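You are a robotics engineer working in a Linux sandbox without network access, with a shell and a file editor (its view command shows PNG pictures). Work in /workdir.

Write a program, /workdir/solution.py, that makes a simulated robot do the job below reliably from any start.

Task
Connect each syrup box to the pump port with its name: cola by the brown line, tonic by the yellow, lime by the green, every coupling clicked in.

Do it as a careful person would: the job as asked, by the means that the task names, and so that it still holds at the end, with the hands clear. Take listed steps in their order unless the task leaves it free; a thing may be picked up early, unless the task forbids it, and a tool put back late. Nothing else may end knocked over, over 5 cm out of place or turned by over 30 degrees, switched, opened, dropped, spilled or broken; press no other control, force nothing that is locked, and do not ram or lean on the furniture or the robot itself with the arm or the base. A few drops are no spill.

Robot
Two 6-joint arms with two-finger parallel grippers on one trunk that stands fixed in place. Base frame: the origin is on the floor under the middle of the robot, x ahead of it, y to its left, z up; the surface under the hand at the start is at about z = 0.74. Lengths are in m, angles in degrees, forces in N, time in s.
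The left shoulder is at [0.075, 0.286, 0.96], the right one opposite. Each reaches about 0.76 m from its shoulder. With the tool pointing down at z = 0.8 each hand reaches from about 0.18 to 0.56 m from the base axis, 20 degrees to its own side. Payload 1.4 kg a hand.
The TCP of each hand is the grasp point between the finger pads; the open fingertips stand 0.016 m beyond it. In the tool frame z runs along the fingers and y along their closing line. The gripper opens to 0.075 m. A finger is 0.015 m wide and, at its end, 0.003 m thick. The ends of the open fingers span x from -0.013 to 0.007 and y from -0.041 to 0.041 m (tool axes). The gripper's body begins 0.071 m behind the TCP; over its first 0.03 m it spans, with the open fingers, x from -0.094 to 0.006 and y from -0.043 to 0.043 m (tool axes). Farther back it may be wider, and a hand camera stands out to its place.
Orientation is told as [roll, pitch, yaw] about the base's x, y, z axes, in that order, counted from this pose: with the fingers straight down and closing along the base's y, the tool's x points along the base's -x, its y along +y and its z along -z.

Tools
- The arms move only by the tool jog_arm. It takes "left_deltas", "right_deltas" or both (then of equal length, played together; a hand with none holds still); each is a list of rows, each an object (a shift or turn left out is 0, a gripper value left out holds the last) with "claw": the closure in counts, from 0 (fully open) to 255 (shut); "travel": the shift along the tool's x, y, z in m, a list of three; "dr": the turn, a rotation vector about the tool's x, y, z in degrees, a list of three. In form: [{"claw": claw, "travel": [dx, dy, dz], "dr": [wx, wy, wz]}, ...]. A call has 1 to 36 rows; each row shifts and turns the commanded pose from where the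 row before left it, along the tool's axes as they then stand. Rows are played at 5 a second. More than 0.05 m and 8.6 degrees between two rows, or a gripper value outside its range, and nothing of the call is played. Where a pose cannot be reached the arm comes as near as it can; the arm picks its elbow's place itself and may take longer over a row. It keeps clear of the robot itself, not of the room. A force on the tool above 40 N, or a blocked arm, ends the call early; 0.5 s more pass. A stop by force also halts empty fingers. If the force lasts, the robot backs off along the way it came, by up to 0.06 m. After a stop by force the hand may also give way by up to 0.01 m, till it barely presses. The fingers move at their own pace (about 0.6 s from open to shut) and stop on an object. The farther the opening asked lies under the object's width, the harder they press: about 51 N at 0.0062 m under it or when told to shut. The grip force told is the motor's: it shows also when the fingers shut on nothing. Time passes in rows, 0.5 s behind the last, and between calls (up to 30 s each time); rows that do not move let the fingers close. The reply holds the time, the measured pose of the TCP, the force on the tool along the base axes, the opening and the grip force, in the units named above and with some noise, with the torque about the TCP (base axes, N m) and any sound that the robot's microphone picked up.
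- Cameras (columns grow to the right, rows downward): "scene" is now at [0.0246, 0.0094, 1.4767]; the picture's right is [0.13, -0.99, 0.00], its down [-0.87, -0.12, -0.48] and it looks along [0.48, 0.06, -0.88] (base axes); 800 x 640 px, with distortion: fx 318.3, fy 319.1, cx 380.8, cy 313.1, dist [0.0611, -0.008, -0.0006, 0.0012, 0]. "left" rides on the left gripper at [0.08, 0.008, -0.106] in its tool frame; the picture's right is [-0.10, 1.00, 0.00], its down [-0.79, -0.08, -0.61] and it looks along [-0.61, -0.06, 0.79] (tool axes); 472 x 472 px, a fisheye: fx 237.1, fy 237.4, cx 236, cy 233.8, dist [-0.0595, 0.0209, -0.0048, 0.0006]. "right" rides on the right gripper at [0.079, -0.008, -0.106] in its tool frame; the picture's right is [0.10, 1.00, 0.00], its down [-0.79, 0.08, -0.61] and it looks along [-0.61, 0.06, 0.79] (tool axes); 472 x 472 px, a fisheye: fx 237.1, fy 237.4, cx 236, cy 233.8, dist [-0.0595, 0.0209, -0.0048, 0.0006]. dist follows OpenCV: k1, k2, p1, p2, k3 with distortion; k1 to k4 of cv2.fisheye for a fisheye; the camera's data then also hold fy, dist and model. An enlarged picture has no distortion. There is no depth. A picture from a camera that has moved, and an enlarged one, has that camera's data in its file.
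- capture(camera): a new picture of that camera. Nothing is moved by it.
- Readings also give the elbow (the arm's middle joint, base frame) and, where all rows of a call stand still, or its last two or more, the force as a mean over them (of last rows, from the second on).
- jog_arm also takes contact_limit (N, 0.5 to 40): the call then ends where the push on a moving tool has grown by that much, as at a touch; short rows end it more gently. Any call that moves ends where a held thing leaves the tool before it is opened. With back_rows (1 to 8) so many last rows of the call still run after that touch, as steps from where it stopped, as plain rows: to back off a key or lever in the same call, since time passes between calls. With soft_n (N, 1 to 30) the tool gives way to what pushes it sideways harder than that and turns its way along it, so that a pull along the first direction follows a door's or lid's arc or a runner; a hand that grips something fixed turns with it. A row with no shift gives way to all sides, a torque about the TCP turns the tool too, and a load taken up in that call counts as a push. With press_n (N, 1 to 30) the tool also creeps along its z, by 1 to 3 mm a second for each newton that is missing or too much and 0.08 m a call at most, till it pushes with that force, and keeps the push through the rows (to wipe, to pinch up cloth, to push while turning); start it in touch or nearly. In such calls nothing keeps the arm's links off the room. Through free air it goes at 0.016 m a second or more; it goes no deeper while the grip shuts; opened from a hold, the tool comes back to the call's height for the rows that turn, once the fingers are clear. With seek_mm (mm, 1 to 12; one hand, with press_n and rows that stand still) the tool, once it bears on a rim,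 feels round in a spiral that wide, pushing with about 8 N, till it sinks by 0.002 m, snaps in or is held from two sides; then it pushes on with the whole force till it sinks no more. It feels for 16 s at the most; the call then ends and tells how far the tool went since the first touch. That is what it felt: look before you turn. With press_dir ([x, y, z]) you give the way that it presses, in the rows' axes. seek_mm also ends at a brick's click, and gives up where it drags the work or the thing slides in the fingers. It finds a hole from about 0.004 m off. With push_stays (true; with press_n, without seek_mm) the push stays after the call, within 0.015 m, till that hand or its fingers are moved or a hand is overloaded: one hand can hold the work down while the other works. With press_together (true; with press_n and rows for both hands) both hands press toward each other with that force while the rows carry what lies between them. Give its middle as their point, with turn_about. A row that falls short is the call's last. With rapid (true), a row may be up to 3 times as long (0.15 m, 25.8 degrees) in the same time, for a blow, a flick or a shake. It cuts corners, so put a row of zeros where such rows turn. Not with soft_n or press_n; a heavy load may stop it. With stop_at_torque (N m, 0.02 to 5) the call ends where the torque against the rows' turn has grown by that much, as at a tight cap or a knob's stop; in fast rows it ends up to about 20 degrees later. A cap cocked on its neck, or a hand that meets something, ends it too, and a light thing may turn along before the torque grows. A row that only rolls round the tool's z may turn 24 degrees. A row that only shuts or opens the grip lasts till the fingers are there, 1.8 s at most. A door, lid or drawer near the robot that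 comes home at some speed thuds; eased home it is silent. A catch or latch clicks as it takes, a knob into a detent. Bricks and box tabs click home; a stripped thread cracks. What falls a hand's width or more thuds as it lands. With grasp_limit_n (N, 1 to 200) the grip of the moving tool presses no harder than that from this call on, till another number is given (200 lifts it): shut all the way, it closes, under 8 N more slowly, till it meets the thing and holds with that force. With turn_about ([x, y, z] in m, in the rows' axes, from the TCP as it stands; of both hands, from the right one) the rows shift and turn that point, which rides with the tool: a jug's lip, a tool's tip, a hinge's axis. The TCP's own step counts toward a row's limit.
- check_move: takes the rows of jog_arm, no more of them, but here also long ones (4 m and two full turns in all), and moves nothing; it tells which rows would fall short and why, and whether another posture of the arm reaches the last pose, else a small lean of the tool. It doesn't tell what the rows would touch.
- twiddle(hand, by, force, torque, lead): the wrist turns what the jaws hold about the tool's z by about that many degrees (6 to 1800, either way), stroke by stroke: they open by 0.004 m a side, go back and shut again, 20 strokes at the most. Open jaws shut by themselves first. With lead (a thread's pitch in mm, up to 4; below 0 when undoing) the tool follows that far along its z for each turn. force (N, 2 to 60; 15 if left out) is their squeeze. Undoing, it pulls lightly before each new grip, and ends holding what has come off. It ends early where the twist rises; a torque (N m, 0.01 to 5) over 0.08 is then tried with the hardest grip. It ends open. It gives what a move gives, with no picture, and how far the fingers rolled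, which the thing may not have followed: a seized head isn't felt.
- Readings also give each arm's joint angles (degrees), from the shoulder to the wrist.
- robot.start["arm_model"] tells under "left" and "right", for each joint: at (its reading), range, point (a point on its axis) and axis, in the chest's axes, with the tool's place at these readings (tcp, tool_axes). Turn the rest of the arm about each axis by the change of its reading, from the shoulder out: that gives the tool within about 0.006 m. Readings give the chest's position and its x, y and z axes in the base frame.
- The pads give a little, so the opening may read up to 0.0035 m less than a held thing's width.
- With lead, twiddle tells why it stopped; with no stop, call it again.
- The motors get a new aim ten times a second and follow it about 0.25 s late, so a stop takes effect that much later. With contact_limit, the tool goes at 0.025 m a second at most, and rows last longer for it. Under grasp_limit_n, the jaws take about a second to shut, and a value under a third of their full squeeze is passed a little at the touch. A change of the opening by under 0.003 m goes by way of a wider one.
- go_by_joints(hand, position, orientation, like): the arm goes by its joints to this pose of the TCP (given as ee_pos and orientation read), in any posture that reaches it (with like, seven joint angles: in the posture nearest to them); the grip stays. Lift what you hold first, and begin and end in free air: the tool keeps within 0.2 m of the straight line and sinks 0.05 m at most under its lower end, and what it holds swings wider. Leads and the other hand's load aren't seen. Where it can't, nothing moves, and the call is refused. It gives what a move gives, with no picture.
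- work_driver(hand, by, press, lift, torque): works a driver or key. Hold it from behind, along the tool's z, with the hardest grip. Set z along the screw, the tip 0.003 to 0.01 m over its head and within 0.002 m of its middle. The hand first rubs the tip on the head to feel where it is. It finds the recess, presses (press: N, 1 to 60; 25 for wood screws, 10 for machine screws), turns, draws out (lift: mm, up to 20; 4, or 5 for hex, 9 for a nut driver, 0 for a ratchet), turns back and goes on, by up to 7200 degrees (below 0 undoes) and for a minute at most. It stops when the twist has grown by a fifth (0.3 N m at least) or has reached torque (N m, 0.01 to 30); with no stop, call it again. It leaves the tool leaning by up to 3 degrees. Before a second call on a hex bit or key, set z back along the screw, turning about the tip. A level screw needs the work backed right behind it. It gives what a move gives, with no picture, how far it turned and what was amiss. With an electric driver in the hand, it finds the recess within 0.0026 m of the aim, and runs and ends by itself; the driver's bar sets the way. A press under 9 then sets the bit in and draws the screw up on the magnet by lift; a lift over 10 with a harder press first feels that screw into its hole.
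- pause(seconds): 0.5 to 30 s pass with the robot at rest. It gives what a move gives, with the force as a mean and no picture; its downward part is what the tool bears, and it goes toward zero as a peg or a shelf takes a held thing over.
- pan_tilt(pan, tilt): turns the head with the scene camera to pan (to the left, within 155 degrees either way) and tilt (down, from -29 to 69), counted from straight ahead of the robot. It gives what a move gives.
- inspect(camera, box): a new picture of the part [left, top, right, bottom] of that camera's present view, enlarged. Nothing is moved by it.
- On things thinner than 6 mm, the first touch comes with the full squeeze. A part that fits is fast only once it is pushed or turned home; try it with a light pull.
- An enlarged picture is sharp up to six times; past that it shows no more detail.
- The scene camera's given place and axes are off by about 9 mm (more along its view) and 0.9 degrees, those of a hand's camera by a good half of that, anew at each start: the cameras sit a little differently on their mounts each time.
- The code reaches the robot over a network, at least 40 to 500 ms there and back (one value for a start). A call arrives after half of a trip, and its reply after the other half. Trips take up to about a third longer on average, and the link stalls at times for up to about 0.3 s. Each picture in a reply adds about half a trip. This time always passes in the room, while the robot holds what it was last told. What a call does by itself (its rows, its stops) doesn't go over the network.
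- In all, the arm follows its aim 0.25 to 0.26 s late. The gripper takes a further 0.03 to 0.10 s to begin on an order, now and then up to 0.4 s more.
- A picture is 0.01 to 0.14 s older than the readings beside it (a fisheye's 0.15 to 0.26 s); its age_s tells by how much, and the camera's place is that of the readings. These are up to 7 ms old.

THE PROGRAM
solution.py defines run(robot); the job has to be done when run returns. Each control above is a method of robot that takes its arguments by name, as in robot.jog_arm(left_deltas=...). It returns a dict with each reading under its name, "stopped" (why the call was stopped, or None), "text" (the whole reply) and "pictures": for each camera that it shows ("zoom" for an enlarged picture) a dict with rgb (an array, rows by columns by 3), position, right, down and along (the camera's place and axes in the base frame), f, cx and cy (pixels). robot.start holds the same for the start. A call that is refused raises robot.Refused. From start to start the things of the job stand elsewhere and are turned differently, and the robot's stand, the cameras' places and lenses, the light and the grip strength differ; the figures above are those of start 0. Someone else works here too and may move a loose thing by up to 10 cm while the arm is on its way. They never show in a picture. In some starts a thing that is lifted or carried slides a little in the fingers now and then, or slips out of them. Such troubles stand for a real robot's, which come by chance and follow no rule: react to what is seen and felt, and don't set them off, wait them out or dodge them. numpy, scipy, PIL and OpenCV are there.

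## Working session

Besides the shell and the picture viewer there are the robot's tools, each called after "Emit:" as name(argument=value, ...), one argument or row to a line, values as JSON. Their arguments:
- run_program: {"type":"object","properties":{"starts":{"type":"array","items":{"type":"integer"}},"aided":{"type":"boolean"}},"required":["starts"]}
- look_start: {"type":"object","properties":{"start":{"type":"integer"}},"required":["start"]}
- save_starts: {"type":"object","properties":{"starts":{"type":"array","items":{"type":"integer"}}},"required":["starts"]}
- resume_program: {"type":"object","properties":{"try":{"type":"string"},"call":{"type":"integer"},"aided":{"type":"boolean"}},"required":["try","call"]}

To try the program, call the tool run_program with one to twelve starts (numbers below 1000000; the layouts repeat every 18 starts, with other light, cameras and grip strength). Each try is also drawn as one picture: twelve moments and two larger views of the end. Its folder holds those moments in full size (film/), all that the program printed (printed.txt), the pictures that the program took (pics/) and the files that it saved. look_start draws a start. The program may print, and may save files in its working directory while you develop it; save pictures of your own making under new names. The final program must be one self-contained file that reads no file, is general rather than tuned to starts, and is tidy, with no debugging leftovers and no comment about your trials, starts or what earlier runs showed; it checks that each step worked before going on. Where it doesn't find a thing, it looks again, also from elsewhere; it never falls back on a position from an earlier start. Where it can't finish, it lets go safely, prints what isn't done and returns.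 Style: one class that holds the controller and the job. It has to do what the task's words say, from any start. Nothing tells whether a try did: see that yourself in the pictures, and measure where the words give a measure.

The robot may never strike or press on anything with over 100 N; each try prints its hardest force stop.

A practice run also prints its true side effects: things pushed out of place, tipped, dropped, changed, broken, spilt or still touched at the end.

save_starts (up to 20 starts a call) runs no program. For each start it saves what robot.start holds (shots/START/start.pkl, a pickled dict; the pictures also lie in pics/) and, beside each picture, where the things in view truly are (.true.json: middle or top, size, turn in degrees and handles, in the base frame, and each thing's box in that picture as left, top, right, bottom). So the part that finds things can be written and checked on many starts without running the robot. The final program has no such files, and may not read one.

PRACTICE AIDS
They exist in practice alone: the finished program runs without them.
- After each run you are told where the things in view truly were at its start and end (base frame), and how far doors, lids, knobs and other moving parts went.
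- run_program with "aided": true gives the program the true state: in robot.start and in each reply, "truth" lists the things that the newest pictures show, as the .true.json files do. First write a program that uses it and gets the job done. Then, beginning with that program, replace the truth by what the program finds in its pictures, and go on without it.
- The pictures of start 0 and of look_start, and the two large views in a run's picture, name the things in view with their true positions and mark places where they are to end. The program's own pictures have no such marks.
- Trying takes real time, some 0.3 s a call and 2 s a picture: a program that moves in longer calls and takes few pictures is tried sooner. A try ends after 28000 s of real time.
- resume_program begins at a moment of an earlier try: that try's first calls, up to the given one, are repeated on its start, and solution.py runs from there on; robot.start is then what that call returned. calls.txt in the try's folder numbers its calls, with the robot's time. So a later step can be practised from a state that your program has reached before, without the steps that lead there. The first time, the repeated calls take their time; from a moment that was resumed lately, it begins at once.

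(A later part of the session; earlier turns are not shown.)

View /workdir/v/a.png

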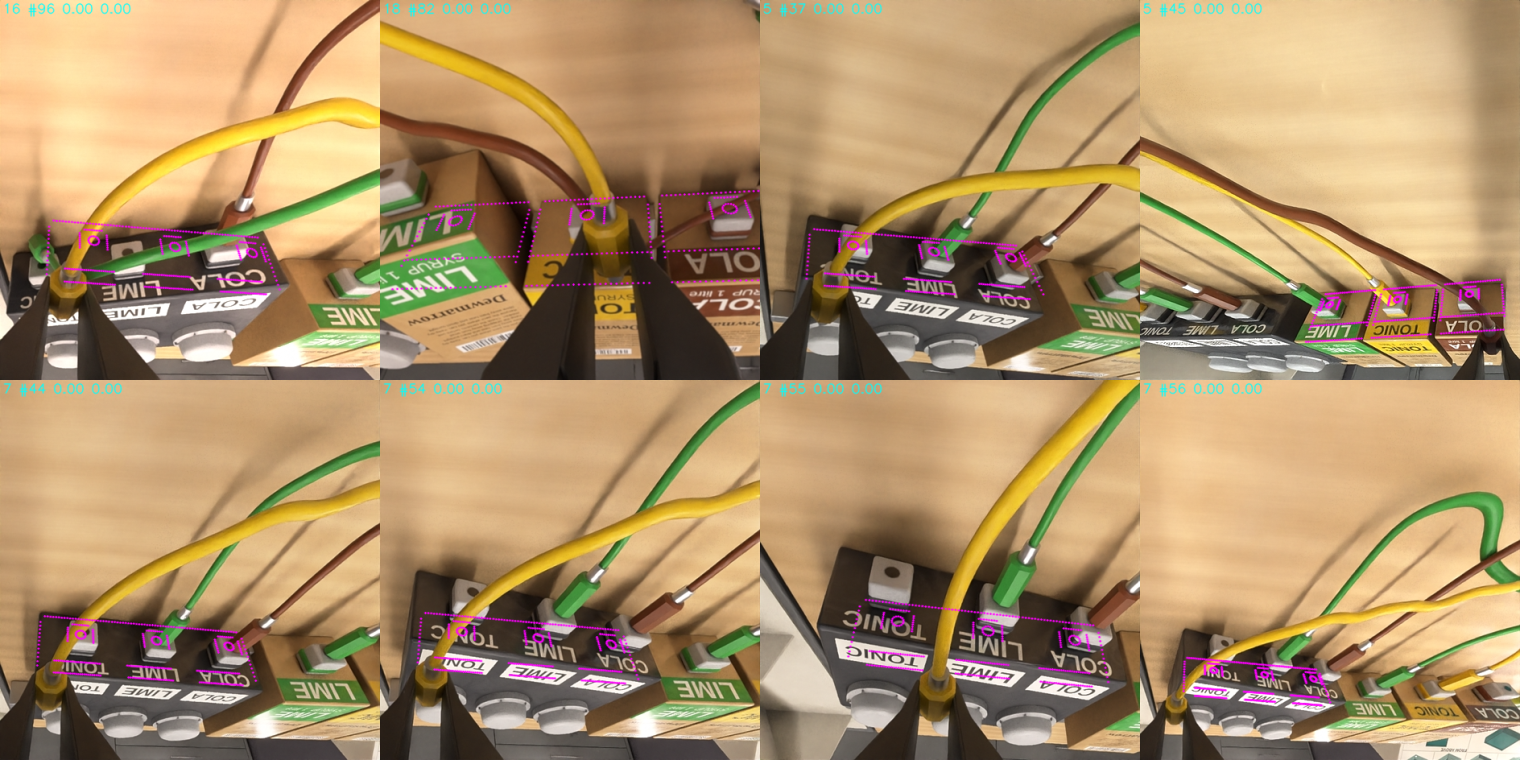

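```bash
cd /workdir; ls; wc -l src/*; cat src/a_geom.py
```

```text
build.sh
pics
runs
shots
solution.py
solution_013.py
src
src_013
start0
tools
v
  172 src/a_geom.py
  368 src/b_vis.py
  142 src/c_scene.py
  430 src/d_job.py
   61 src/e_dev.py
   79 src/exp1.py
  106 src/exp2.py
   11 src/exp3.py
   22 src/r1.py
   23 src/r2.py
 1414 total
"""Connects the three syrup boxes to the pump ports of the same name."""
import contextlib
import itertools
from types import SimpleNamespace

import cv2
import numpy as np
from scipy import ndimage
from scipy.spatial.transform import Rotation

HANDS = ("left", "right")
LINES = {"LIME": "green", "COLA": "brown", "TONIC": "yellow"}
TABLE = 0.74
# The logarithms of red over green and of green over blue that wood usually has.
WOOD_HUES = (0.16, 0.29)

# The coupling, in its own frame: x toward the nose, z up, origin in the middle of the eight-sided body.
BODY_LENGTH, BODY_WIDTH, NOSE_LENGTH = 0.032, 0.018, 0.014
REAR_BEVEL, FRONT_BEVEL = 0.002, 0.001
NOSE_TIP = BODY_LENGTH / 2 + NOSE_LENGTH
# A port, in its own frame: x into the hole, z up, origin in the hole's mouth.
HOLE_HEIGHT, HOLE_RADIUS, BLOCK_WIDTH, BLOCK_DEPTH = 0.042, 0.005, 0.026, 0.022
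BODY_DEPTH = 0.14
# What stands behind a port: its half width and top, the spacing of its kind, how far back the name lies on it,
# the name's sizes in mm, and the height and half length of the level edges on its front.
BODIES = {"box": SimpleNamespace(half_width=0.0475, top=0.050, spacing=0.105, label=0.056,
                                 letters=((62, 19), (72, 19), (77, 19)),
                                 level_edges=((-0.0415, 0.0475), (0.0205, 0.0475), (0.048, 0.0475))),
          "pump": SimpleNamespace(half_width=0.042, top=0.038, spacing=0.079, label=0.045,
                                  letters=((55, 14), (55, 17)),
                                  level_edges=((-0.040, 0.040), (0.0185, 0.026), (0.033, 0.026)))}

FINGER_CORNER = np.array([0.007, 0.0, 0.016])
# Cuts across a finger, in the tool's frame: z, the x of its front edge, its thickness.
FINGER_CUTS = ((0.016, -0.004, 0.0023), (-0.014, -0.036, 0.0068), (-0.05, -0.06, 0.024), (-0.065, -0.06, 0.024))
JOINTS = [0, 1, 3, 4, 5, 6]
STIFFNESS = np.array([80.0, 80.0, 80.0, 10.0, 10.0, 10.0])
FRICTION_LAGS = ((-0.4, -1.25, -0.95, -0.8, -0.65, -0.63), (0.3, 1.05, 0.6, 0.8, 0.75, 0.63))
FULL_OPENING = 0.075
SKEWS = (0, 8, -8, 16, -16, 24, -24)
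FINGERS_DOWN = np.diag([-1.0, 1.0, -1.0])


# ---------------------------------------------------------------- poses and kinematics

def pose(position=(0, 0, 0), rotation=np.eye(3)):
    result = np.eye(4)
    result[:3, :3], result[:3, 3] = rotation, position
    return result


def turn(roll=0.0, pitch=0.0, yaw=0.0):
    return Rotation.from_euler("xyz", [roll, pitch, yaw], degrees=True).as_matrix()


def rodrigues(vector):
    return cv2.Rodrigues(np.asarray(vector, float))[0]


def rotvec(rotation):
    return Rotation.from_matrix(rotation).as_rotvec()


def inverse(frame):
    return pose(-frame[:3, :3].T @ frame[:3, 3], frame[:3, :3].T)


def apply(frame, points):
    return np.asarray(points, float) @ frame[:3, :3].T + frame[:3, 3]


def nudged(frame, step):
    """The frame shifted by step[:3] and turned by step[3:], both in its own axes."""
    return frame @ pose(step[:3], rodrigues(step[3:]))


def offset(frame, other):
    """The step that takes frame to other."""
    between = inverse(frame) @ other
    return np.r_[between[:3, 3], rotvec(between[:3, :3])]


def heading(frame):
    return np.degrees(np.arctan2(frame[1, 0], frame[0, 0]))


def tool_pose(position, tilt=0.0, yaw=0.0):
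    """Fingers down, then leant forward by tilt, then turned by yaw."""
    return pose(position, turn(0, -tilt, yaw) @ FINGERS_DOWN)


def rows_along(path):
    """The rows of a jog that lead from the first pose of a path through the others."""
    steps = [offset(start, goal) for start, goal in itertools.pairwise(path)]
    return [{"travel": step[:3].tolist(), "dr": np.degrees(step[3:]).tolist()} for step in steps]


def arm_chain(start, hand):
    model = start["arm_model"][hand]
    chest = pose(start["chest position"], np.transpose(start["chest axes"]))
    axes = np.array(model["axis"])[JOINTS] @ chest[:3, :3].T
    tool = Rotation.from_matrix(chest[:3, :3] @ np.transpose(model["tool_axes"])).as_matrix()
    return SimpleNamespace(rest=np.radians(model["at"])[JOINTS], limits=np.radians(model["range"])[JOINTS],
                           points=apply(chest, model["point"])[JOINTS], tool=pose(apply(chest, model["tcp"]), tool),
                           axes=axes / np.linalg.norm(axes, axis=1, keepdims=True))


def forward(chain, joints):
    """The tool's pose and Jacobian."""
    frame, axes, points = np.eye(4), [], []
    for axis, point, angle in zip(chain.axes, chain.points, joints - chain.rest):
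        axes.append(frame[:3, :3] @ axis)
        points.append(apply(frame, point))
        rotation = rodrigues(axis * angle)
        frame = frame @ pose(point - rotation @ point, rotation)
    frame = frame @ chain.tool
    return frame, np.hstack([np.cross(axes, frame[:3, 3] - np.array(points)), axes]).T


def solve_joints(chain, goal, joints):
    """The joint angles near the given ones that put the tool at goal, or None."""
    weights = np.array([1, 1, 1, 0.2, 0.2, 0.2])
    for _ in range(60):
        frame, jacobian = forward(chain, joints)
        error = weights * np.r_[goal[:3, 3] - frame[:3, 3], rotvec(goal[:3, :3] @ frame[:3, :3].T)]
        if np.abs(error).max() < 1e-5:
            return joints
        jacobian = jacobian * weights[:, None]
        step = np.linalg.solve(jacobian.T @ jacobian + 1e-5 * np.eye(6), jacobian.T @ error)
        joints = joints + step * min(1.0, 0.4 / np.abs(step).max())
    return None


# ---------------------------------------------------------------- cameras

def camera_pose(picture):
    axes = np.transpose([picture["right"], picture["down"], picture["along"]])
    return pose(picture["position"], Rotation.from_matrix(axes).as_matrix())


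def project(picture, points):
    """Pixels of points given in the camera's frame."""
    points = np.reshape(points, (-1, 3))
    focal = np.array([picture["f"], picture.get("fy", picture["f"])])
    k = picture.get("dist")
    if picture.get("model") == "fisheye":
        radius = np.maximum(np.hypot(points[:, 0], points[:, 1]), 1e-9)
        angle = np.arctan2(radius, points[:, 2])
        plane = points[:, :2] * (angle * np.polyval([*k[::-1], 1], angle ** 2) / radius)[:, None]
    else:
        plane = points[:, :2] / np.maximum(points[:, 2:], 1e-3)
        if k is not None:
            x, y = np.clip(plane, -2, 2).T
            square = x * x + y * y
            radial = np.polyval([k[4], k[1], k[0], 1], square)
            plane = np.c_[x * radial + 2 * k[2] * x * y + k[3] * (square + 2 * x * x),
                          y * radial + 2 * k[3] * x * y + k[2] * (square + 2 * y * y)]
    return plane * focal + [picture["cx"], picture["cy"]]


def rays(picture, pixels):
    """Lines of sight, in the camera's frame, through pixels of an enlarged picture."""
    plane = (np.reshape(pixels, (-1, 2)) - [picture["cx"], picture["cy"]]) / picture["f"]
    return np.c_[plane, np.ones(len(plane))]


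def on_level(picture, pixels, height):
    """Where the lines of sight through pixels of an enlarged picture meet a level plane."""
    camera = camera_pose(picture)
    lines = rays(picture, pixels) @ camera[:3, :3].T
    return camera[:3, 3] + lines * (height - camera[2, 3]) / lines[:, 2:]
```

```bash
cd /workdir; cat src/b_vis.py
```

```text
# ---------------------------------------------------------------- picture processing

def log_image(rgb, blur=1.0):
    return np.log(cv2.GaussianBlur(rgb.astype(np.float32), (0, 0), blur) + 10)


def sample(image, pixels):
    """Bilinear values at an array of pixels of shape (rows, columns, 2)."""
    return cv2.remap(image, np.float32(pixels), None, cv2.INTER_LINEAR, borderMode=cv2.BORDER_REPLICATE)


def peaks(score, size, least):
    return np.nonzero((score == ndimage.maximum_filter(score, size)) & (score > least))


def tints(rgb, blur=1.0, table=np.s_[:, :]):
    """For each line colour, how strongly each pixel has it, from 0 (like the wood in the part table) to 1."""
    logs = log_image(rgb, blur)
    hues = logs[..., :2] - logs[..., 1:]
    wood = ((hues > [-0.03, 0.13]) & (hues < [0.35, 0.55])).all(axis=2)

    def against(wood):
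        light, samples = logs[table][wood[table], 0], hues[table][wood[table]]
        usual = np.median(samples[light >= np.percentile(light, 60)], axis=0) if len(light) > 200 else WOOD_HUES
        return cv2.split(hues - np.float32(usual))

    red, yellow = against(wood)
    shade_red, shade_yellow = against(wood & (cv2.dilate(rgb.max(axis=2), np.ones((5, 5))) < 242))
    return {"green": np.clip(np.minimum((-red - 0.12) / 0.33, (yellow + 0.13) / 0.2), 0, 1),
            "brown": np.clip((shade_red - 0.5 * np.maximum(shade_yellow - 0.05, 0) - 0.04) / 0.22, 0, 1),
            "yellow": np.clip(np.minimum((yellow - np.abs(red) - 0.08) / 0.35, (red + 0.25) / 0.1), 0, 1)}


def edge_maps(rgb, blur, bins=8):
    """The strength, from 0 to 1, of edges across each of several directions."""
    down, right = np.gradient(log_image(rgb, blur) - log_image(rgb, 3 * blur), axis=(0, 1))
    maps = []
    for angle in np.arange(bins) * np.pi / bins:
        across = np.linalg.norm(right * np.cos(angle) + down * np.sin(angle), axis=2)
        along = np.linalg.norm(down * np.cos(angle) - right * np.sin(angle), axis=2)
        strength = np.maximum(across - along, 0).astype(np.float32) * blur
        maps.append(strength / (strength + 0.06))
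    return maps


def direction_bins(normals, maps):
    return np.rint(np.arctan2(normals[:, 1], normals[:, 0]) * len(maps) / np.pi).astype(int) % len(maps)


def pixel_normals(picture, frame, points, tangents):
    """Pixels of a model's edge points, and the directions across the edges there."""
    pixels = project(picture, apply(frame, points))
    along = project(picture, apply(frame, points + 1e-4 * tangents)) - pixels
    along /= np.maximum(np.linalg.norm(along, axis=1, keepdims=True), 1e-12)
    return pixels, np.c_[along[:, 1], -along[:, 0]]


def shifted_views(image, pixels, reach, stride):
    """For each pixel, the image's values over a square grid of shifts."""
    shifts = np.arange(-reach, reach + 1, stride)
    columns = np.clip(np.rint(pixels[:, :1]).astype(int) + shifts, 0, image.shape[1] - 1)
    rows = np.clip(np.rint(pixels[:, 1:]).astype(int) + shifts, 0, image.shape[0] - 1)
    return image[rows[:, :, None], columns[:, None, :]]


def slid(picture, frame, shift):
    """The frame moved at its depth so that its picture shifts by so many pixels."""
    return pose(np.r_[np.asarray(shift) * frame[2, 3] / picture["f"], 0]) @ frame


def deeper(frame, distance):
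    """The frame moved away from the camera along its line of sight."""
    return pose(distance * frame[:3, 3] / np.linalg.norm(frame[:3, 3])) @ frame


def around_outline(pixels, distance):
    """Pixels spread over the convex outline of the given ones, and pixels at a distance outside it."""
    hull = cv2.convexHull(np.float32(pixels))[:, 0]
    hull, middle = np.r_[hull, hull[:1]], (hull.min(axis=0) + hull.max(axis=0)) / 2
    lengths = np.r_[0, np.cumsum(np.linalg.norm(np.diff(hull, axis=0), axis=1))]
    spokes = np.transpose([np.interp(np.arange(20) * lengths[-1] / 20, lengths, values) for values in hull.T]) - middle
    outward = spokes / np.linalg.norm(spokes, axis=1, keepdims=True)
    return middle + np.r_[0.8 * spokes, 0.4 * spokes[::2]], middle + spokes + distance * outward


def match_edges(picture, model, guesses, window, tint=None):
    """Of the guessed poses, each slid about by up to window, the one whose edges fit best, and how well.

    With tint, a pose counts for more where that image is bright inside the model's outline and dark around it.
    """
    scale = picture["f"] / guesses[0][2, 3]
    reach, stride = int(window * scale), max(1, int(round(0.0005 * scale)))
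    maps = edge_maps(picture["rgb"], max(1.2, 0.0003 * scale))
    edges = model(inverse(guesses[0])[:3, 3])
    best = (guesses[0], -1.0)
    for guess in guesses:
        pixels, normals = pixel_normals(picture, guess, *edges)
        bins = direction_bins(normals, maps)
        score = sum(shifted_views(maps[k], pixels[bins == k], reach, stride).sum(axis=0) for k in set(bins)) / len(bins)
        if tint is not None:
            inside, outside = (shifted_views(tint, part, reach, stride).mean(axis=0) for part in around_outline(pixels, 0.003 * scale))
            score = np.sqrt(score * (0.05 + 0.95 * np.maximum(inside - outside, 0)))
        row, column = np.unravel_index(score.argmax(), score.shape)
        if score[row, column] > best[1]:
            best = (slid(picture, guess, stride * np.array([column, row]) - reach), score[row, column])
    return best


def nearest_edges(image, pixels, normals, reach):
    """How far along each normal the best edge lies, and its strength."""
    steps = np.arange(-reach - 1, reach + 1.1, 0.5)
    lines = pixels[:, None] + steps[:, None] * normals[:, None]
    along = normals[:, None, ::-1] * [1, -1]
    profiles = np.mean([sample(image, lines + side * along) for side in (-1.5, 0, 1.5)], axis=0)
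    strength = np.linalg.norm(profiles[:, 2:] - profiles[:, :-2], axis=2)
    peaks = (strength[:, 1:-1] >= strength[:, :-2]) & (strength[:, 1:-1] >= strength[:, 2:])
    merit = peaks * np.sqrt(strength[:, 1:-1]) * np.exp(-0.5 * (steps[2:-2] / reach) ** 2)
    best, index = merit.argmax(axis=1), np.arange(len(pixels))
    before, peak, after = (strength[index, best + k] for k in range(3))
    fine = 0.25 * (before - after) / np.minimum(before - 2 * peak + after, -1e-9)
    height, width = image.shape[:2]
    inside = ((pixels > 3) & (pixels < [width - 4, height - 4])).all(axis=1) & peaks.any(axis=1)
    return steps[best + 2] + np.clip(fine, -0.5, 0.5), np.where(inside, peak, 0)


def fit_edges(picture, model, frame, expected, spread, reaches, clear=None):
    """Fits a model's edges to a picture. Gives its pose in the camera's frame and the share of edges found.

    model(eye) lists the edge points and tangents that show from eye; spread tells how far each of the six
    coordinates may stray from the expected pose; clear marks the pixels that nothing else hides.
    """
    image = np.sqrt(cv2.GaussianBlur(picture["rgb"].astype(np.float32), (0, 0), 0.8))
    for reach in reaches:
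        points, tangents = model(inverse(frame)[:3, 3])
        if clear is not None:
            shown = cv2.remap(clear, np.float32([project(picture, apply(frame, points))]), None, cv2.INTER_NEAREST)[0] > 0
            points, tangents = points[shown], tangents[shown]
        if len(points) < 8:
            return frame, 0.0
        pixels, normals = pixel_normals(picture, frame, points, tangents)
        distance, strength = nearest_edges(image, pixels, normals, reach)
        targets, trust = pixels + distance[:, None] * normals, np.clip((strength - 0.05) / 0.25, 0, 1)

        def misses(step):
            return np.sum((project(picture, apply(nudged(frame, step), points)) - targets) * normals, axis=1)

        slopes = np.transpose([(misses(1e-6 * unit) + distance) / 1e-6 for unit in np.eye(6)])
        step, drift = np.zeros(6), offset(expected, frame)
        for _ in range(6):
            weights = 0.3 * trust / (1 + ((slopes @ step - distance) / (0.3 * reach)) ** 2)
            step = np.linalg.solve(slopes.T @ (slopes * weights[:, None]) + np.diag(spread ** -2.0),
                                   slopes.T @ (weights * distance) - drift / spread ** 2)
        found = np.mean(trust * (np.abs(misses(step)) < 1.2))
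        frame = nudged(frame, step)
    return frame, found


def spread(millimetres, degrees):
    return np.r_[np.ones(3) * millimetres / 1000, np.radians(np.ones(3) * degrees)]


def along_segment(start, end, count):
    fractions = (np.arange(count)[:, None] + 0.75) / (count + 0.5)
    span = np.subtract(end, start)
    return start + fractions * span, np.tile(span / np.linalg.norm(span), (count, 1))


def joined(edges):
    points, tangents = zip(*edges)
    return np.vstack(points), np.vstack(tangents)


# ---------------------------------------------------------------- the coupling, seen from a hand

def coupling_edges(eye):
    """The edges of the bevelled eight-sided body that show from eye."""
    half, radius = BODY_LENGTH / 2, BODY_WIDTH / 2
    profile = np.array([(-half, 0), (-half, radius - REAR_BEVEL), (REAR_BEVEL - half, radius),
                        (half - FRONT_BEVEL, radius), (half, radius - FRONT_BEVEL), (half, 0)])

    def vertex(ring, side):
        angle, reach = (side - 0.5) * np.pi / 4, profile[ring, 1] / np.cos(np.pi / 8)
        return np.array([profile[ring, 0], reach * np.sin(angle), reach * np.cos(angle)])

    def shows(band, side):
        (run, rise), angle = profile[band + 1] - profile[band], side * np.pi / 4
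        return (eye - vertex(band, side)) @ [-rise, run * np.sin(angle), run * np.cos(angle)] > 0

    edges = []
    for side in range(8):
        if shows(2, side) or shows(2, side - 1):
            edges.append(along_segment(vertex(2, side), vertex(3, side), 8))
        for ring in range(1, 5):
            if side != 4 and (shows(ring - 1, side) or shows(ring, side)):
                edges.append(along_segment(vertex(ring, side), vertex(ring, side + 1), 5))
    return joined(edges)


def find_lying_coupling(picture, colour, expected, window):
    """The pose, in the camera's frame, of a coupling on the table near the expected one, and how sure that is."""
    tint, frame = tints(picture["rgb"], 1.5)[colour], expected
    stages = [(window, range(-18, 19, 9), np.arange(-0.03, 0.046, 0.015))] * (window > 0.01)
    for reach, yaws, depths in stages + [(min(window, 0.008), (0, -5, 5), (0, -0.006, 0.006))]:
        guesses = [deeper(frame @ pose(rotation=turn(yaw=yaw)), depth) for yaw in sorted(yaws, key=abs) for depth in sorted(depths, key=abs)]
        frame, score = match_edges(picture, coupling_edges, guesses, reach, tint)
    frame, found = fit_edges(picture, coupling_edges, frame, frame, spread(10, [3, 3, 6]), (5, 4, 3, 2, 2))
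    return frame, score, found


def find_held_coupling(picture, colour, expected, window):
    """The pose, in the camera's frame, of a coupling between the fingers, and how sure that is."""
    guesses = [deeper(expected @ pose(rotation=turn(pitch=pitch)), depth)
               for pitch in (range(-9, 10, 3) if window < 0.008 else range(-28, 29, 4)) for depth in (0, -0.8 * window, 0.8 * window)]
    frame, score = match_edges(picture, coupling_edges, guesses, window, tints(picture["rgb"], 1.5)[colour])
    frame, found = fit_edges(picture, coupling_edges, frame, frame, spread(5, [2, 4, 2]), (5, 4, 3, 2, 2))
    return frame, score, found


# ---------------------------------------------------------------- the fingers, seen from their hand

def finger_edges(width):
    """The outline of both fingertips in the tool's frame."""
    edges = []
    for side in (1, -1):
        (tip, tip_front, tip_outer), (knee, knee_front, knee_outer) = finger_sections(width, side)[:2]
        edges += [along_segment(tip, tip_outer, 6), along_segment(tip, tip_front, 6),
                  along_segment(tip_front, knee_front, 10), along_segment(tip_outer, (tip_outer + 2 * knee_outer) / 3, 10)]
    return joined(edges)


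def find_fingers(picture, expected, width):
    """The pose of the tool in its camera's frame, and the share of the fingers' outline found."""
    guesses = [deeper(expected, depth) for depth in np.arange(-0.012, 0.0121, 0.002)]
    frame, score = match_edges(picture, lambda eye: finger_edges(width), guesses, 0.008)
    frame, found = fit_edges(picture, lambda eye: finger_edges(width), frame, frame, spread(5, 0.3), (4, 3, 2, 2))
    return frame, score, found


def finger_sections(width, side):
    """For each cut across a finger: its inner back corner, inner front corner and outer back corner."""
    return np.array([[(FINGER_CORNER[0], side * width / 2, z), (front, side * width / 2, z),
                      (FINGER_CORNER[0], side * (width / 2 + thickness), z)] for z, front, thickness in FINGER_CUTS])


def clear_of_hand(picture, tool, width, held=None):
    """Marks the pixels that neither the gripper nor the coupling in it hides; poses are in the camera's frame."""
    parts = [apply(tool, list(itertools.product((0.007, -0.09), (-0.045, 0.045), (-0.06, -0.075))))]
    for side in (1, -1):
        sections = finger_sections(width, side)
        parts += [apply(tool, sections[k:k + 2].reshape(-1, 3)) for k in range(len(sections) - 1)]
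    if held is not None:
        ring = np.array([(0, np.cos(angle), np.sin(angle)) for angle in (np.arange(8) + 0.5) * np.pi / 4])
        for back, front, radius in ((-0.05, 0, 0.006), (-BODY_LENGTH / 2, BODY_LENGTH / 2, 0.0098), (0, NOSE_TIP, 0.0047)):
            parts.append(apply(held, np.r_[radius * ring + [back, 0, 0], radius * ring + [front, 0, 0]]))
    clear = np.pad(np.ones(np.subtract(picture["rgb"].shape[:2], 2), np.uint8), 1)
    for part in parts:
        hull = cv2.convexHull(np.int32(np.clip(project(picture, part), -9999, 9999)))
        cv2.fillConvexPoly(clear, hull, 0)
        cv2.polylines(clear, [hull], True, 0, int(0.012 * picture["f"]) + 1)
    return clear


# ---------------------------------------------------------------- ports

def face_view(picture, frame, image, half_size, pitch):
    """The image as it would look head-on in the plane x = 0 of a frame, with the y and z of each pixel."""
    y, z = np.meshgrid(*(np.arange(half, -half, -pitch) for half in half_size))
    pixels = project(picture, apply(frame, np.c_[np.zeros(y.size), y.ravel(), z.ravel()])).reshape(*y.shape, 2)
    return cv2.remap(image, np.float32(pixels), None, cv2.INTER_LINEAR), y, z


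def hole_scores(picture, frame, half_size, clear=None):
    """How much each place in a frame's plane x = 0 looks like a dark hole in a white block, with its y and z."""
    pitch = 0.0008
    whiteness = log_image(picture["rgb"])[..., 2]
    shown = np.ones_like(whiteness) if clear is None else clear.astype(np.float32)
    view, y, z = face_view(picture, frame, np.dstack([shown, shown * whiteness, shown * whiteness ** 2]), half_size, pitch)
    radius = np.hypot(*np.mgrid[-14:15, -14:15]) * pitch
    parts = []
    for area in (radius < 0.7 * HOLE_RADIUS, (radius > 1.3 * HOLE_RADIUS) & (radius < 0.011)):
        share, first, second = cv2.split(cv2.filter2D(view, -1, np.float32(area) / area.sum(), borderType=cv2.BORDER_CONSTANT))
        mean = first / np.maximum(share, 1e-6)
        parts.append((share, mean, np.sqrt(np.maximum(second / np.maximum(share, 1e-6) - mean ** 2, 0))))
    (hole_share, hole, hole_noise), (ring_share, ring, ring_noise) = parts
    score = (ring - hole) / (np.abs(ring - hole) + 2 * hole_noise + 2 * ring_noise + 0.2)
    return score * np.clip(hole_share / 0.6, 0, 1) * np.clip(ring_share / 0.45, 0, 1), y, z


def hole_edges(centre=0.0, count=36):
    angles = np.arange(count) * 2 * np.pi / count
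    sine, cosine, zero = np.sin(angles), np.cos(angles), np.zeros(count)
    return np.c_[zero, centre + HOLE_RADIUS * cosine, HOLE_RADIUS * sine], np.c_[zero, -sine, cosine]


def find_hole(picture, expected, window, clear):
    """The pose, in the camera's frame, of a port near the expected one, and how sure that is."""
    best = (expected, -1.0)
    for depth in np.array([0, -0.5, 0.5, -1, 1]) * min(window, 0.016):
        plane = deeper(expected, depth)
        scores, y, z = hole_scores(picture, plane, (window + 0.012, window + 0.012), clear)
        index = scores.argmax()
        if scores.flat[index] > best[1]:
            best = (plane @ pose([0, y.flat[index], z.flat[index]]), scores.flat[index])
    frame, score = best
    frame, found = fit_edges(picture, lambda eye: hole_edges(), frame, frame, spread(15, 0.1), (8, 5, 3, 2, 2), clear)
    return frame, score, found


def row_turn(picture, frame, corners, rolls, yaws, clear=True):
    """The turn of a frame that lays its y along the long straight edges of what lies between the corners."""
    down, right = np.gradient(log_image(picture["rgb"])[..., 1])
    strength, region = np.abs(down), np.zeros(down.shape, np.uint8)
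    cv2.fillConvexPoly(region, cv2.convexHull(np.int32(project(picture, apply(frame, corners)))), 1)
    above, below = np.roll(strength, 1, axis=0), np.roll(strength, -1, axis=0)
    rows, columns = np.nonzero(region & clear & (strength > np.maximum(1.5 * np.abs(right), 0.02)) & (strength > np.maximum(above, below)))
    above, strength, below, side = above[rows, columns], strength[rows, columns], below[rows, columns], down[rows, columns] > 0
    lines = rays(picture, np.c_[columns, rows + 0.5 * (above - below) / (above - 2 * strength + below)]) @ frame[:3, :3]

    def sharpness(rotation):
        ahead, _, up = (lines @ rotation).T
        bins = np.int32(3 * picture["f"] * (np.arctan2(up, ahead) + 2.5 + 3.5 * side))
        return np.sum(ndimage.gaussian_filter1d(np.bincount(bins, strength / (strength + 0.05), 1), 2.0) ** 2)

    return pose(rotation=max((turn(roll, 0, yaw) for roll in rolls for yaw in yaws), key=sharpness))


def station_edges(kind, places, free):
    """The edges of a row of ports at places along y, some of them free, and of the wall behind them."""
    body, block, edges = BODIES[kind], BLOCK_WIDTH / 2, [hole_edges(y, 16) for y in free]
    for y in places:
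        edges.append(along_segment((0.001, y - 0.01, -block), (0.001, y + 0.01, -block), 8))
        edges += [along_segment((0.001, side, -0.01), (0.001, side, 0.01), 8) for side in (y - block, y + block)]
        edges += [along_segment((BLOCK_DEPTH, y - half, z), (BLOCK_DEPTH, y + half, z), 24) for z, half in body.level_edges]
    sides = np.array([places - body.half_width, places + body.half_width])
    for side in sides.flat if kind == "box" else (sides.min(), sides.max()):
        edges.append(along_segment((BLOCK_DEPTH, side, -0.035), (BLOCK_DEPTH, side, 0.03), 12))
    return joined(edges)


def station_corners(kind, places):
    """The corners of a block that holds the front part of a row of ports."""
    body = BODIES[kind]
    sides = min(places) - body.half_width - 0.008, max(places) + body.half_width + 0.008
    return list(itertools.product((0.01, 0.07), sides, (-HOLE_HEIGHT - 0.002, body.top)))


def find_station(picture, kind, places, free, expected, clear):
    """The pose, in the camera's frame, of the port at place 0 in a row of ports, and how sure that is."""
    scores, y, z = hole_scores(picture, expected, (np.abs(places).max() + 0.06, 0.045), clear)
    anchors = [(scores[at] - 2 * abs(y[at] - place), expected @ pose([0, y[at], z[at]]), pose([0, -place, 0]))
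               for at in zip(*peaks(scores, 15, 0.45)) for place in free if abs(y[at] - place) < 0.07]
    if not anchors:
        return expected, 0.0, 0.0
    anchors = sorted(anchors, key=lambda anchor: -anchor[0])[:8]
    level = row_turn(picture, anchors[0][1] @ anchors[0][2], station_corners(kind, places),
                     np.arange(-7, 7.1, 0.25), range(-16, 17), clear)
    edges, maps = station_edges(kind, places, free), np.array(edge_maps(picture["rgb"], 1.8))

    def score(guess):
        pixels, normals = pixel_normals(picture, guess, *edges)
        columns, rows = np.clip(np.rint(pixels).astype(int), 0, np.subtract(clear.shape[::-1], 1)).T
        return np.mean(np.where(clear[rows, columns], maps[direction_bins(normals, maps), rows, columns], 0.15))

    guess = max((deeper(hole, depth) @ level @ pose(rotation=turn(pitch=pitch)) @ along for _, hole, along in anchors
                 for depth in np.arange(-0.04, 0.041, 0.004) for pitch in (0, -3, 3)), key=score)
    frame, found = fit_edges(picture, lambda eye: edges, guess, pose(guess[:3, 3], (expected @ level)[:3, :3]),
                             spread(15, [0.4, 1.5, 0.6]), (4, 4, 3, 2, 2), clear)
    return frame, score(frame), found
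```

```bash
cd /workdir; cat src/c_scene.py
```

```text
# ---------------------------------------------------------------- the table, seen from above

def top_view(picture, frame, image, half_size, pitch):
    """The image as it would look from above in the plane z = 0 of a frame, x up, with the x and y of each pixel."""
    plane = inverse(camera_pose(picture)) @ frame @ pose(rotation=turn(pitch=90))
    view, y, x = face_view(picture, plane, image, half_size[::-1], pitch)
    return view, x, y


def lettering(name, width, height):
    """The name in bold capitals, filling so many pixels."""
    canvas = np.zeros((90, 400), np.uint8)
    cv2.putText(canvas, name, (10, 75), cv2.FONT_HERSHEY_SIMPLEX, 2.6, 255, 13, cv2.LINE_AA)
    left, top, columns, rows = cv2.boundingRect(canvas)
    letters = cv2.resize(canvas[top:top + rows, left:left + columns], (width, height), interpolation=cv2.INTER_AREA)
    return cv2.GaussianBlur(np.pad(np.float32(letters), 2), (0, 0), 1.0)


def read_label(picture, hole, kind):
    """For each name, how well it fits the label over a hole, and the yaw at which it fits best."""
    pitch, body = 0.001, BODIES[kind]
    grey = np.float32(picture["rgb"]).mean(axis=2)
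    words = {name: [lettering(name, width, height) for width, height in body.letters] for name in LINES}
    fits = {name: (0.0, 0.0) for name in LINES}
    for yaw in range(-24, 25, 3):
        label = pose(hole, turn(yaw=yaw)) @ pose([body.label, 0, body.top])
        view = cv2.GaussianBlur(top_view(picture, label, grey, (0.015, body.half_width - 0.003), pitch)[0], (0, 0), 1.0)
        for name in LINES:
            fit = max(np.abs(cv2.matchTemplate(view, word, cv2.TM_CCOEFF_NORMED)).max() for word in words[name])
            fits[name] = max(fits[name], (fit, yaw))
    return fits


def find_ports(picture):
    """The free ports in a picture from above, as (fit, kind, name, pose)."""
    to_camera, plane = inverse(camera_pose(picture)), pose([0.52, 0.05, TABLE + HOLE_HEIGHT])
    scores, y, z = hole_scores(picture, to_camera @ plane, (0.55, 0.2))
    index = peaks(scores, 15, 0.45)
    pixels = project(picture, apply(to_camera @ plane, np.c_[0 * y[index], y[index], z[index]]))
    ports = []
    for hole in on_level(picture, pixels, plane[2, 3]):
        fits = [(fit, kind, name, yaw) for kind in BODIES for name, (fit, yaw) in read_label(picture, hole, kind).items()]
        fit, kind, name, yaw = max(fits)
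        ports.append((fit, kind, name, pose(hole, turn(yaw=yaw))))
    return ports


def line_images(picture, solids):
    """For each colour, where the picture shows it outside the solids."""
    images = {colour: np.clip(2.5 * tint - 0.4, 0, 1) for colour, tint in tints(picture["rgb"], 0.7).items()}
    for image, (frame, low, high) in itertools.product(images.values(), solids):
        pixels = project(picture, apply(inverse(camera_pose(picture)) @ frame, list(itertools.product(*zip(low, high)))))
        cv2.fillConvexPoly(image, cv2.convexHull(np.int32(pixels)), 0)
    return images


def values_at(picture, image, points):
    """The image's values where the picture shows points of the base frame."""
    return sample(image, [project(picture, apply(inverse(camera_pose(picture)), points))])[0]


def find_couplings(picture, image):
    """The couplings that lie on the table in the image of one colour, as (score, pose), the likeliest first."""
    pitch, middle = 0.0015, pose([0.42, 0.06, TABLE + BODY_WIDTH / 2])
    tint, x, y = top_view(picture, middle, image, (0.3, 0.62), pitch)
    solid = cv2.blur(tint, (9, 9))
    solid[:32], solid[-32:], solid[:, :32], solid[:, -32:] = 0, 0, 0, 0
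    rows, columns = np.nonzero((solid > 0.55) & (cv2.blur(tint, (31, 31)) < 0.6))
    if not len(rows):
        return []
    widened, yaws = cv2.dilate(tint, np.ones((3, 3))), np.arange(0, 360, 6)

    def share(image, yaw, along, across):
        points = np.array(list(itertools.product(along, across))) / 1000 @ turn(yaw=yaw)[:2, :2].T
        down, right = np.rint(-points.T / pitch).astype(int)
        return image[rows[:, None] + down, columns[:, None] + right].mean(axis=1)

    def score(yaw):
        body, beside = share(tint, yaw, range(-14, 15, 4), (-7, -3, 0, 3, 7)), share(tint, yaw, range(-28, 25, 4), (-14, 14))
        nose, ferrule = share(tint, yaw, range(21, 42, 4), (-3, 0, 3)), share(tint, yaw, (-23, -20), (-4, 0, 4))
        hose = share(widened, yaw, range(-42, -29, 3), (-2, 2))
        return (body * (1 - beside)) ** 2 * (1 - 0.7 * nose) * (1 - 0.4 * ferrule) * (0.5 + 0.5 * hose)

    scores, best, turned = np.array([score(yaw) for yaw in yaws]), np.zeros_like(tint), np.zeros_like(tint)
    best[rows, columns], turned[rows, columns] = scores.max(axis=0), yaws[scores.argmax(axis=0)]
    best += 0.01 * cv2.GaussianBlur(tint, (0, 0), 6)
    return sorted(((best[at], pose(apply(middle, [x[at], y[at], 0]), turn(yaw=turned[at])))
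                   for at in zip(*peaks(best, 21, 0.1))), key=lambda found: -found[0])


def lined_up(ports):
    """The poses of a row of ports, turned alike so that they face across the row."""
    places = np.array([port[:3, 3] for port in ports])
    yaw = -np.degrees(np.arctan(np.polyfit(places[:, 1], places[:, 0], 1)[0]))
    return [pose(place, turn(yaw=yaw)) for place in places]


# ---------------------------------------------------------------- room for the hand

def port_solids(kind, port, plugged):
    """The body behind a port, its block and any coupling in it, each as (frame, lowest corner, highest corner)."""
    body, block = BODIES[kind], BLOCK_WIDTH / 2
    side = body.half_width + 0.004
    solids = [(port, (BLOCK_DEPTH, -side, -HOLE_HEIGHT), (BLOCK_DEPTH + BODY_DEPTH, side, body.top)),
              (port, (0, -block, -block), (BLOCK_DEPTH, block, block))]
    return solids + plugged * [(port, (-0.045, -0.012, -0.01), (0, 0.012, 0.01))]


def hand_points(width):
    """Points on the outside of the gripper and its camera, in the tool's frame."""
    fractions = np.linspace(0, 1, 6)[:, None, None, None]
    cuts = np.concatenate([finger_sections(width, side) for side in (1, -1)], axis=1)
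    cuts = np.concatenate([cuts, (cuts[:, 1::3] + cuts[:, 2::3]) / 2], axis=1)
    fingers = (cuts[:-1] * fractions + cuts[1:] * (1 - fractions)).reshape(-1, 3)
    body = itertools.product(np.linspace(-0.094, 0.006, 6), (-0.043, 0, 0.043), (-0.071, -0.1))
    camera = itertools.product((0.06, 0.105), (-0.03, 0.03), (-0.09, -0.13))
    return np.vstack([fingers, list(body), list(camera)])


def clearance(points, solids):
    local = [(apply(inverse(frame), points), low, high) for frame, low, high in solids]
    return min(np.maximum(low - inside, inside - high).max(axis=1).min() for inside, low, high in local)


def make_grip(tilt, roll, skew, play):
    """A way to take a lying coupling: the tool's pose in its frame, the opening, and how it lies in the shut hand.

    The hand leans back by tilt and sideways by roll and stands askew by skew; the closing fingers set the
    coupling straight. play is the room between it and each open finger.
    """
    across = np.radians((skew + 90) % 180 - 90)
    width = BODY_WIDTH / np.cos(across) + 0.02 * abs(np.tan(across)) + 2 * play
    corner = [-0.005 - (30 - max(tilt, 15)) * 0.00027, 0, max(-0.006, (width / 2 + 0.002) * np.sin(np.radians(abs(roll))) - 0.0075)]
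    square = tool_pose(corner, tilt) @ pose(-FINGER_CORNER)
    flip = pose(rotation=turn(yaw=skew - np.degrees(across)))
    return SimpleNamespace(tool=pose(rotation=turn(roll, 0, skew)) @ square, width=width, held=inverse(flip @ square),
                           swept=apply(pose(rotation=turn(yaw=skew)), [(x, side * y, 0) for x in (-0.006, 0, 0.006) for side in (1, -1)
                                                                       for y in np.linspace(width / 2 - play + 0.003, width / 2 + 0.006, 5)]),
                           cost=(30 - tilt) / 8 + abs(roll) / 5 + abs(np.degrees(across)) / 8 - 100 * play,
                           plugs=tilt >= 15 and abs(skew) < 90)
```

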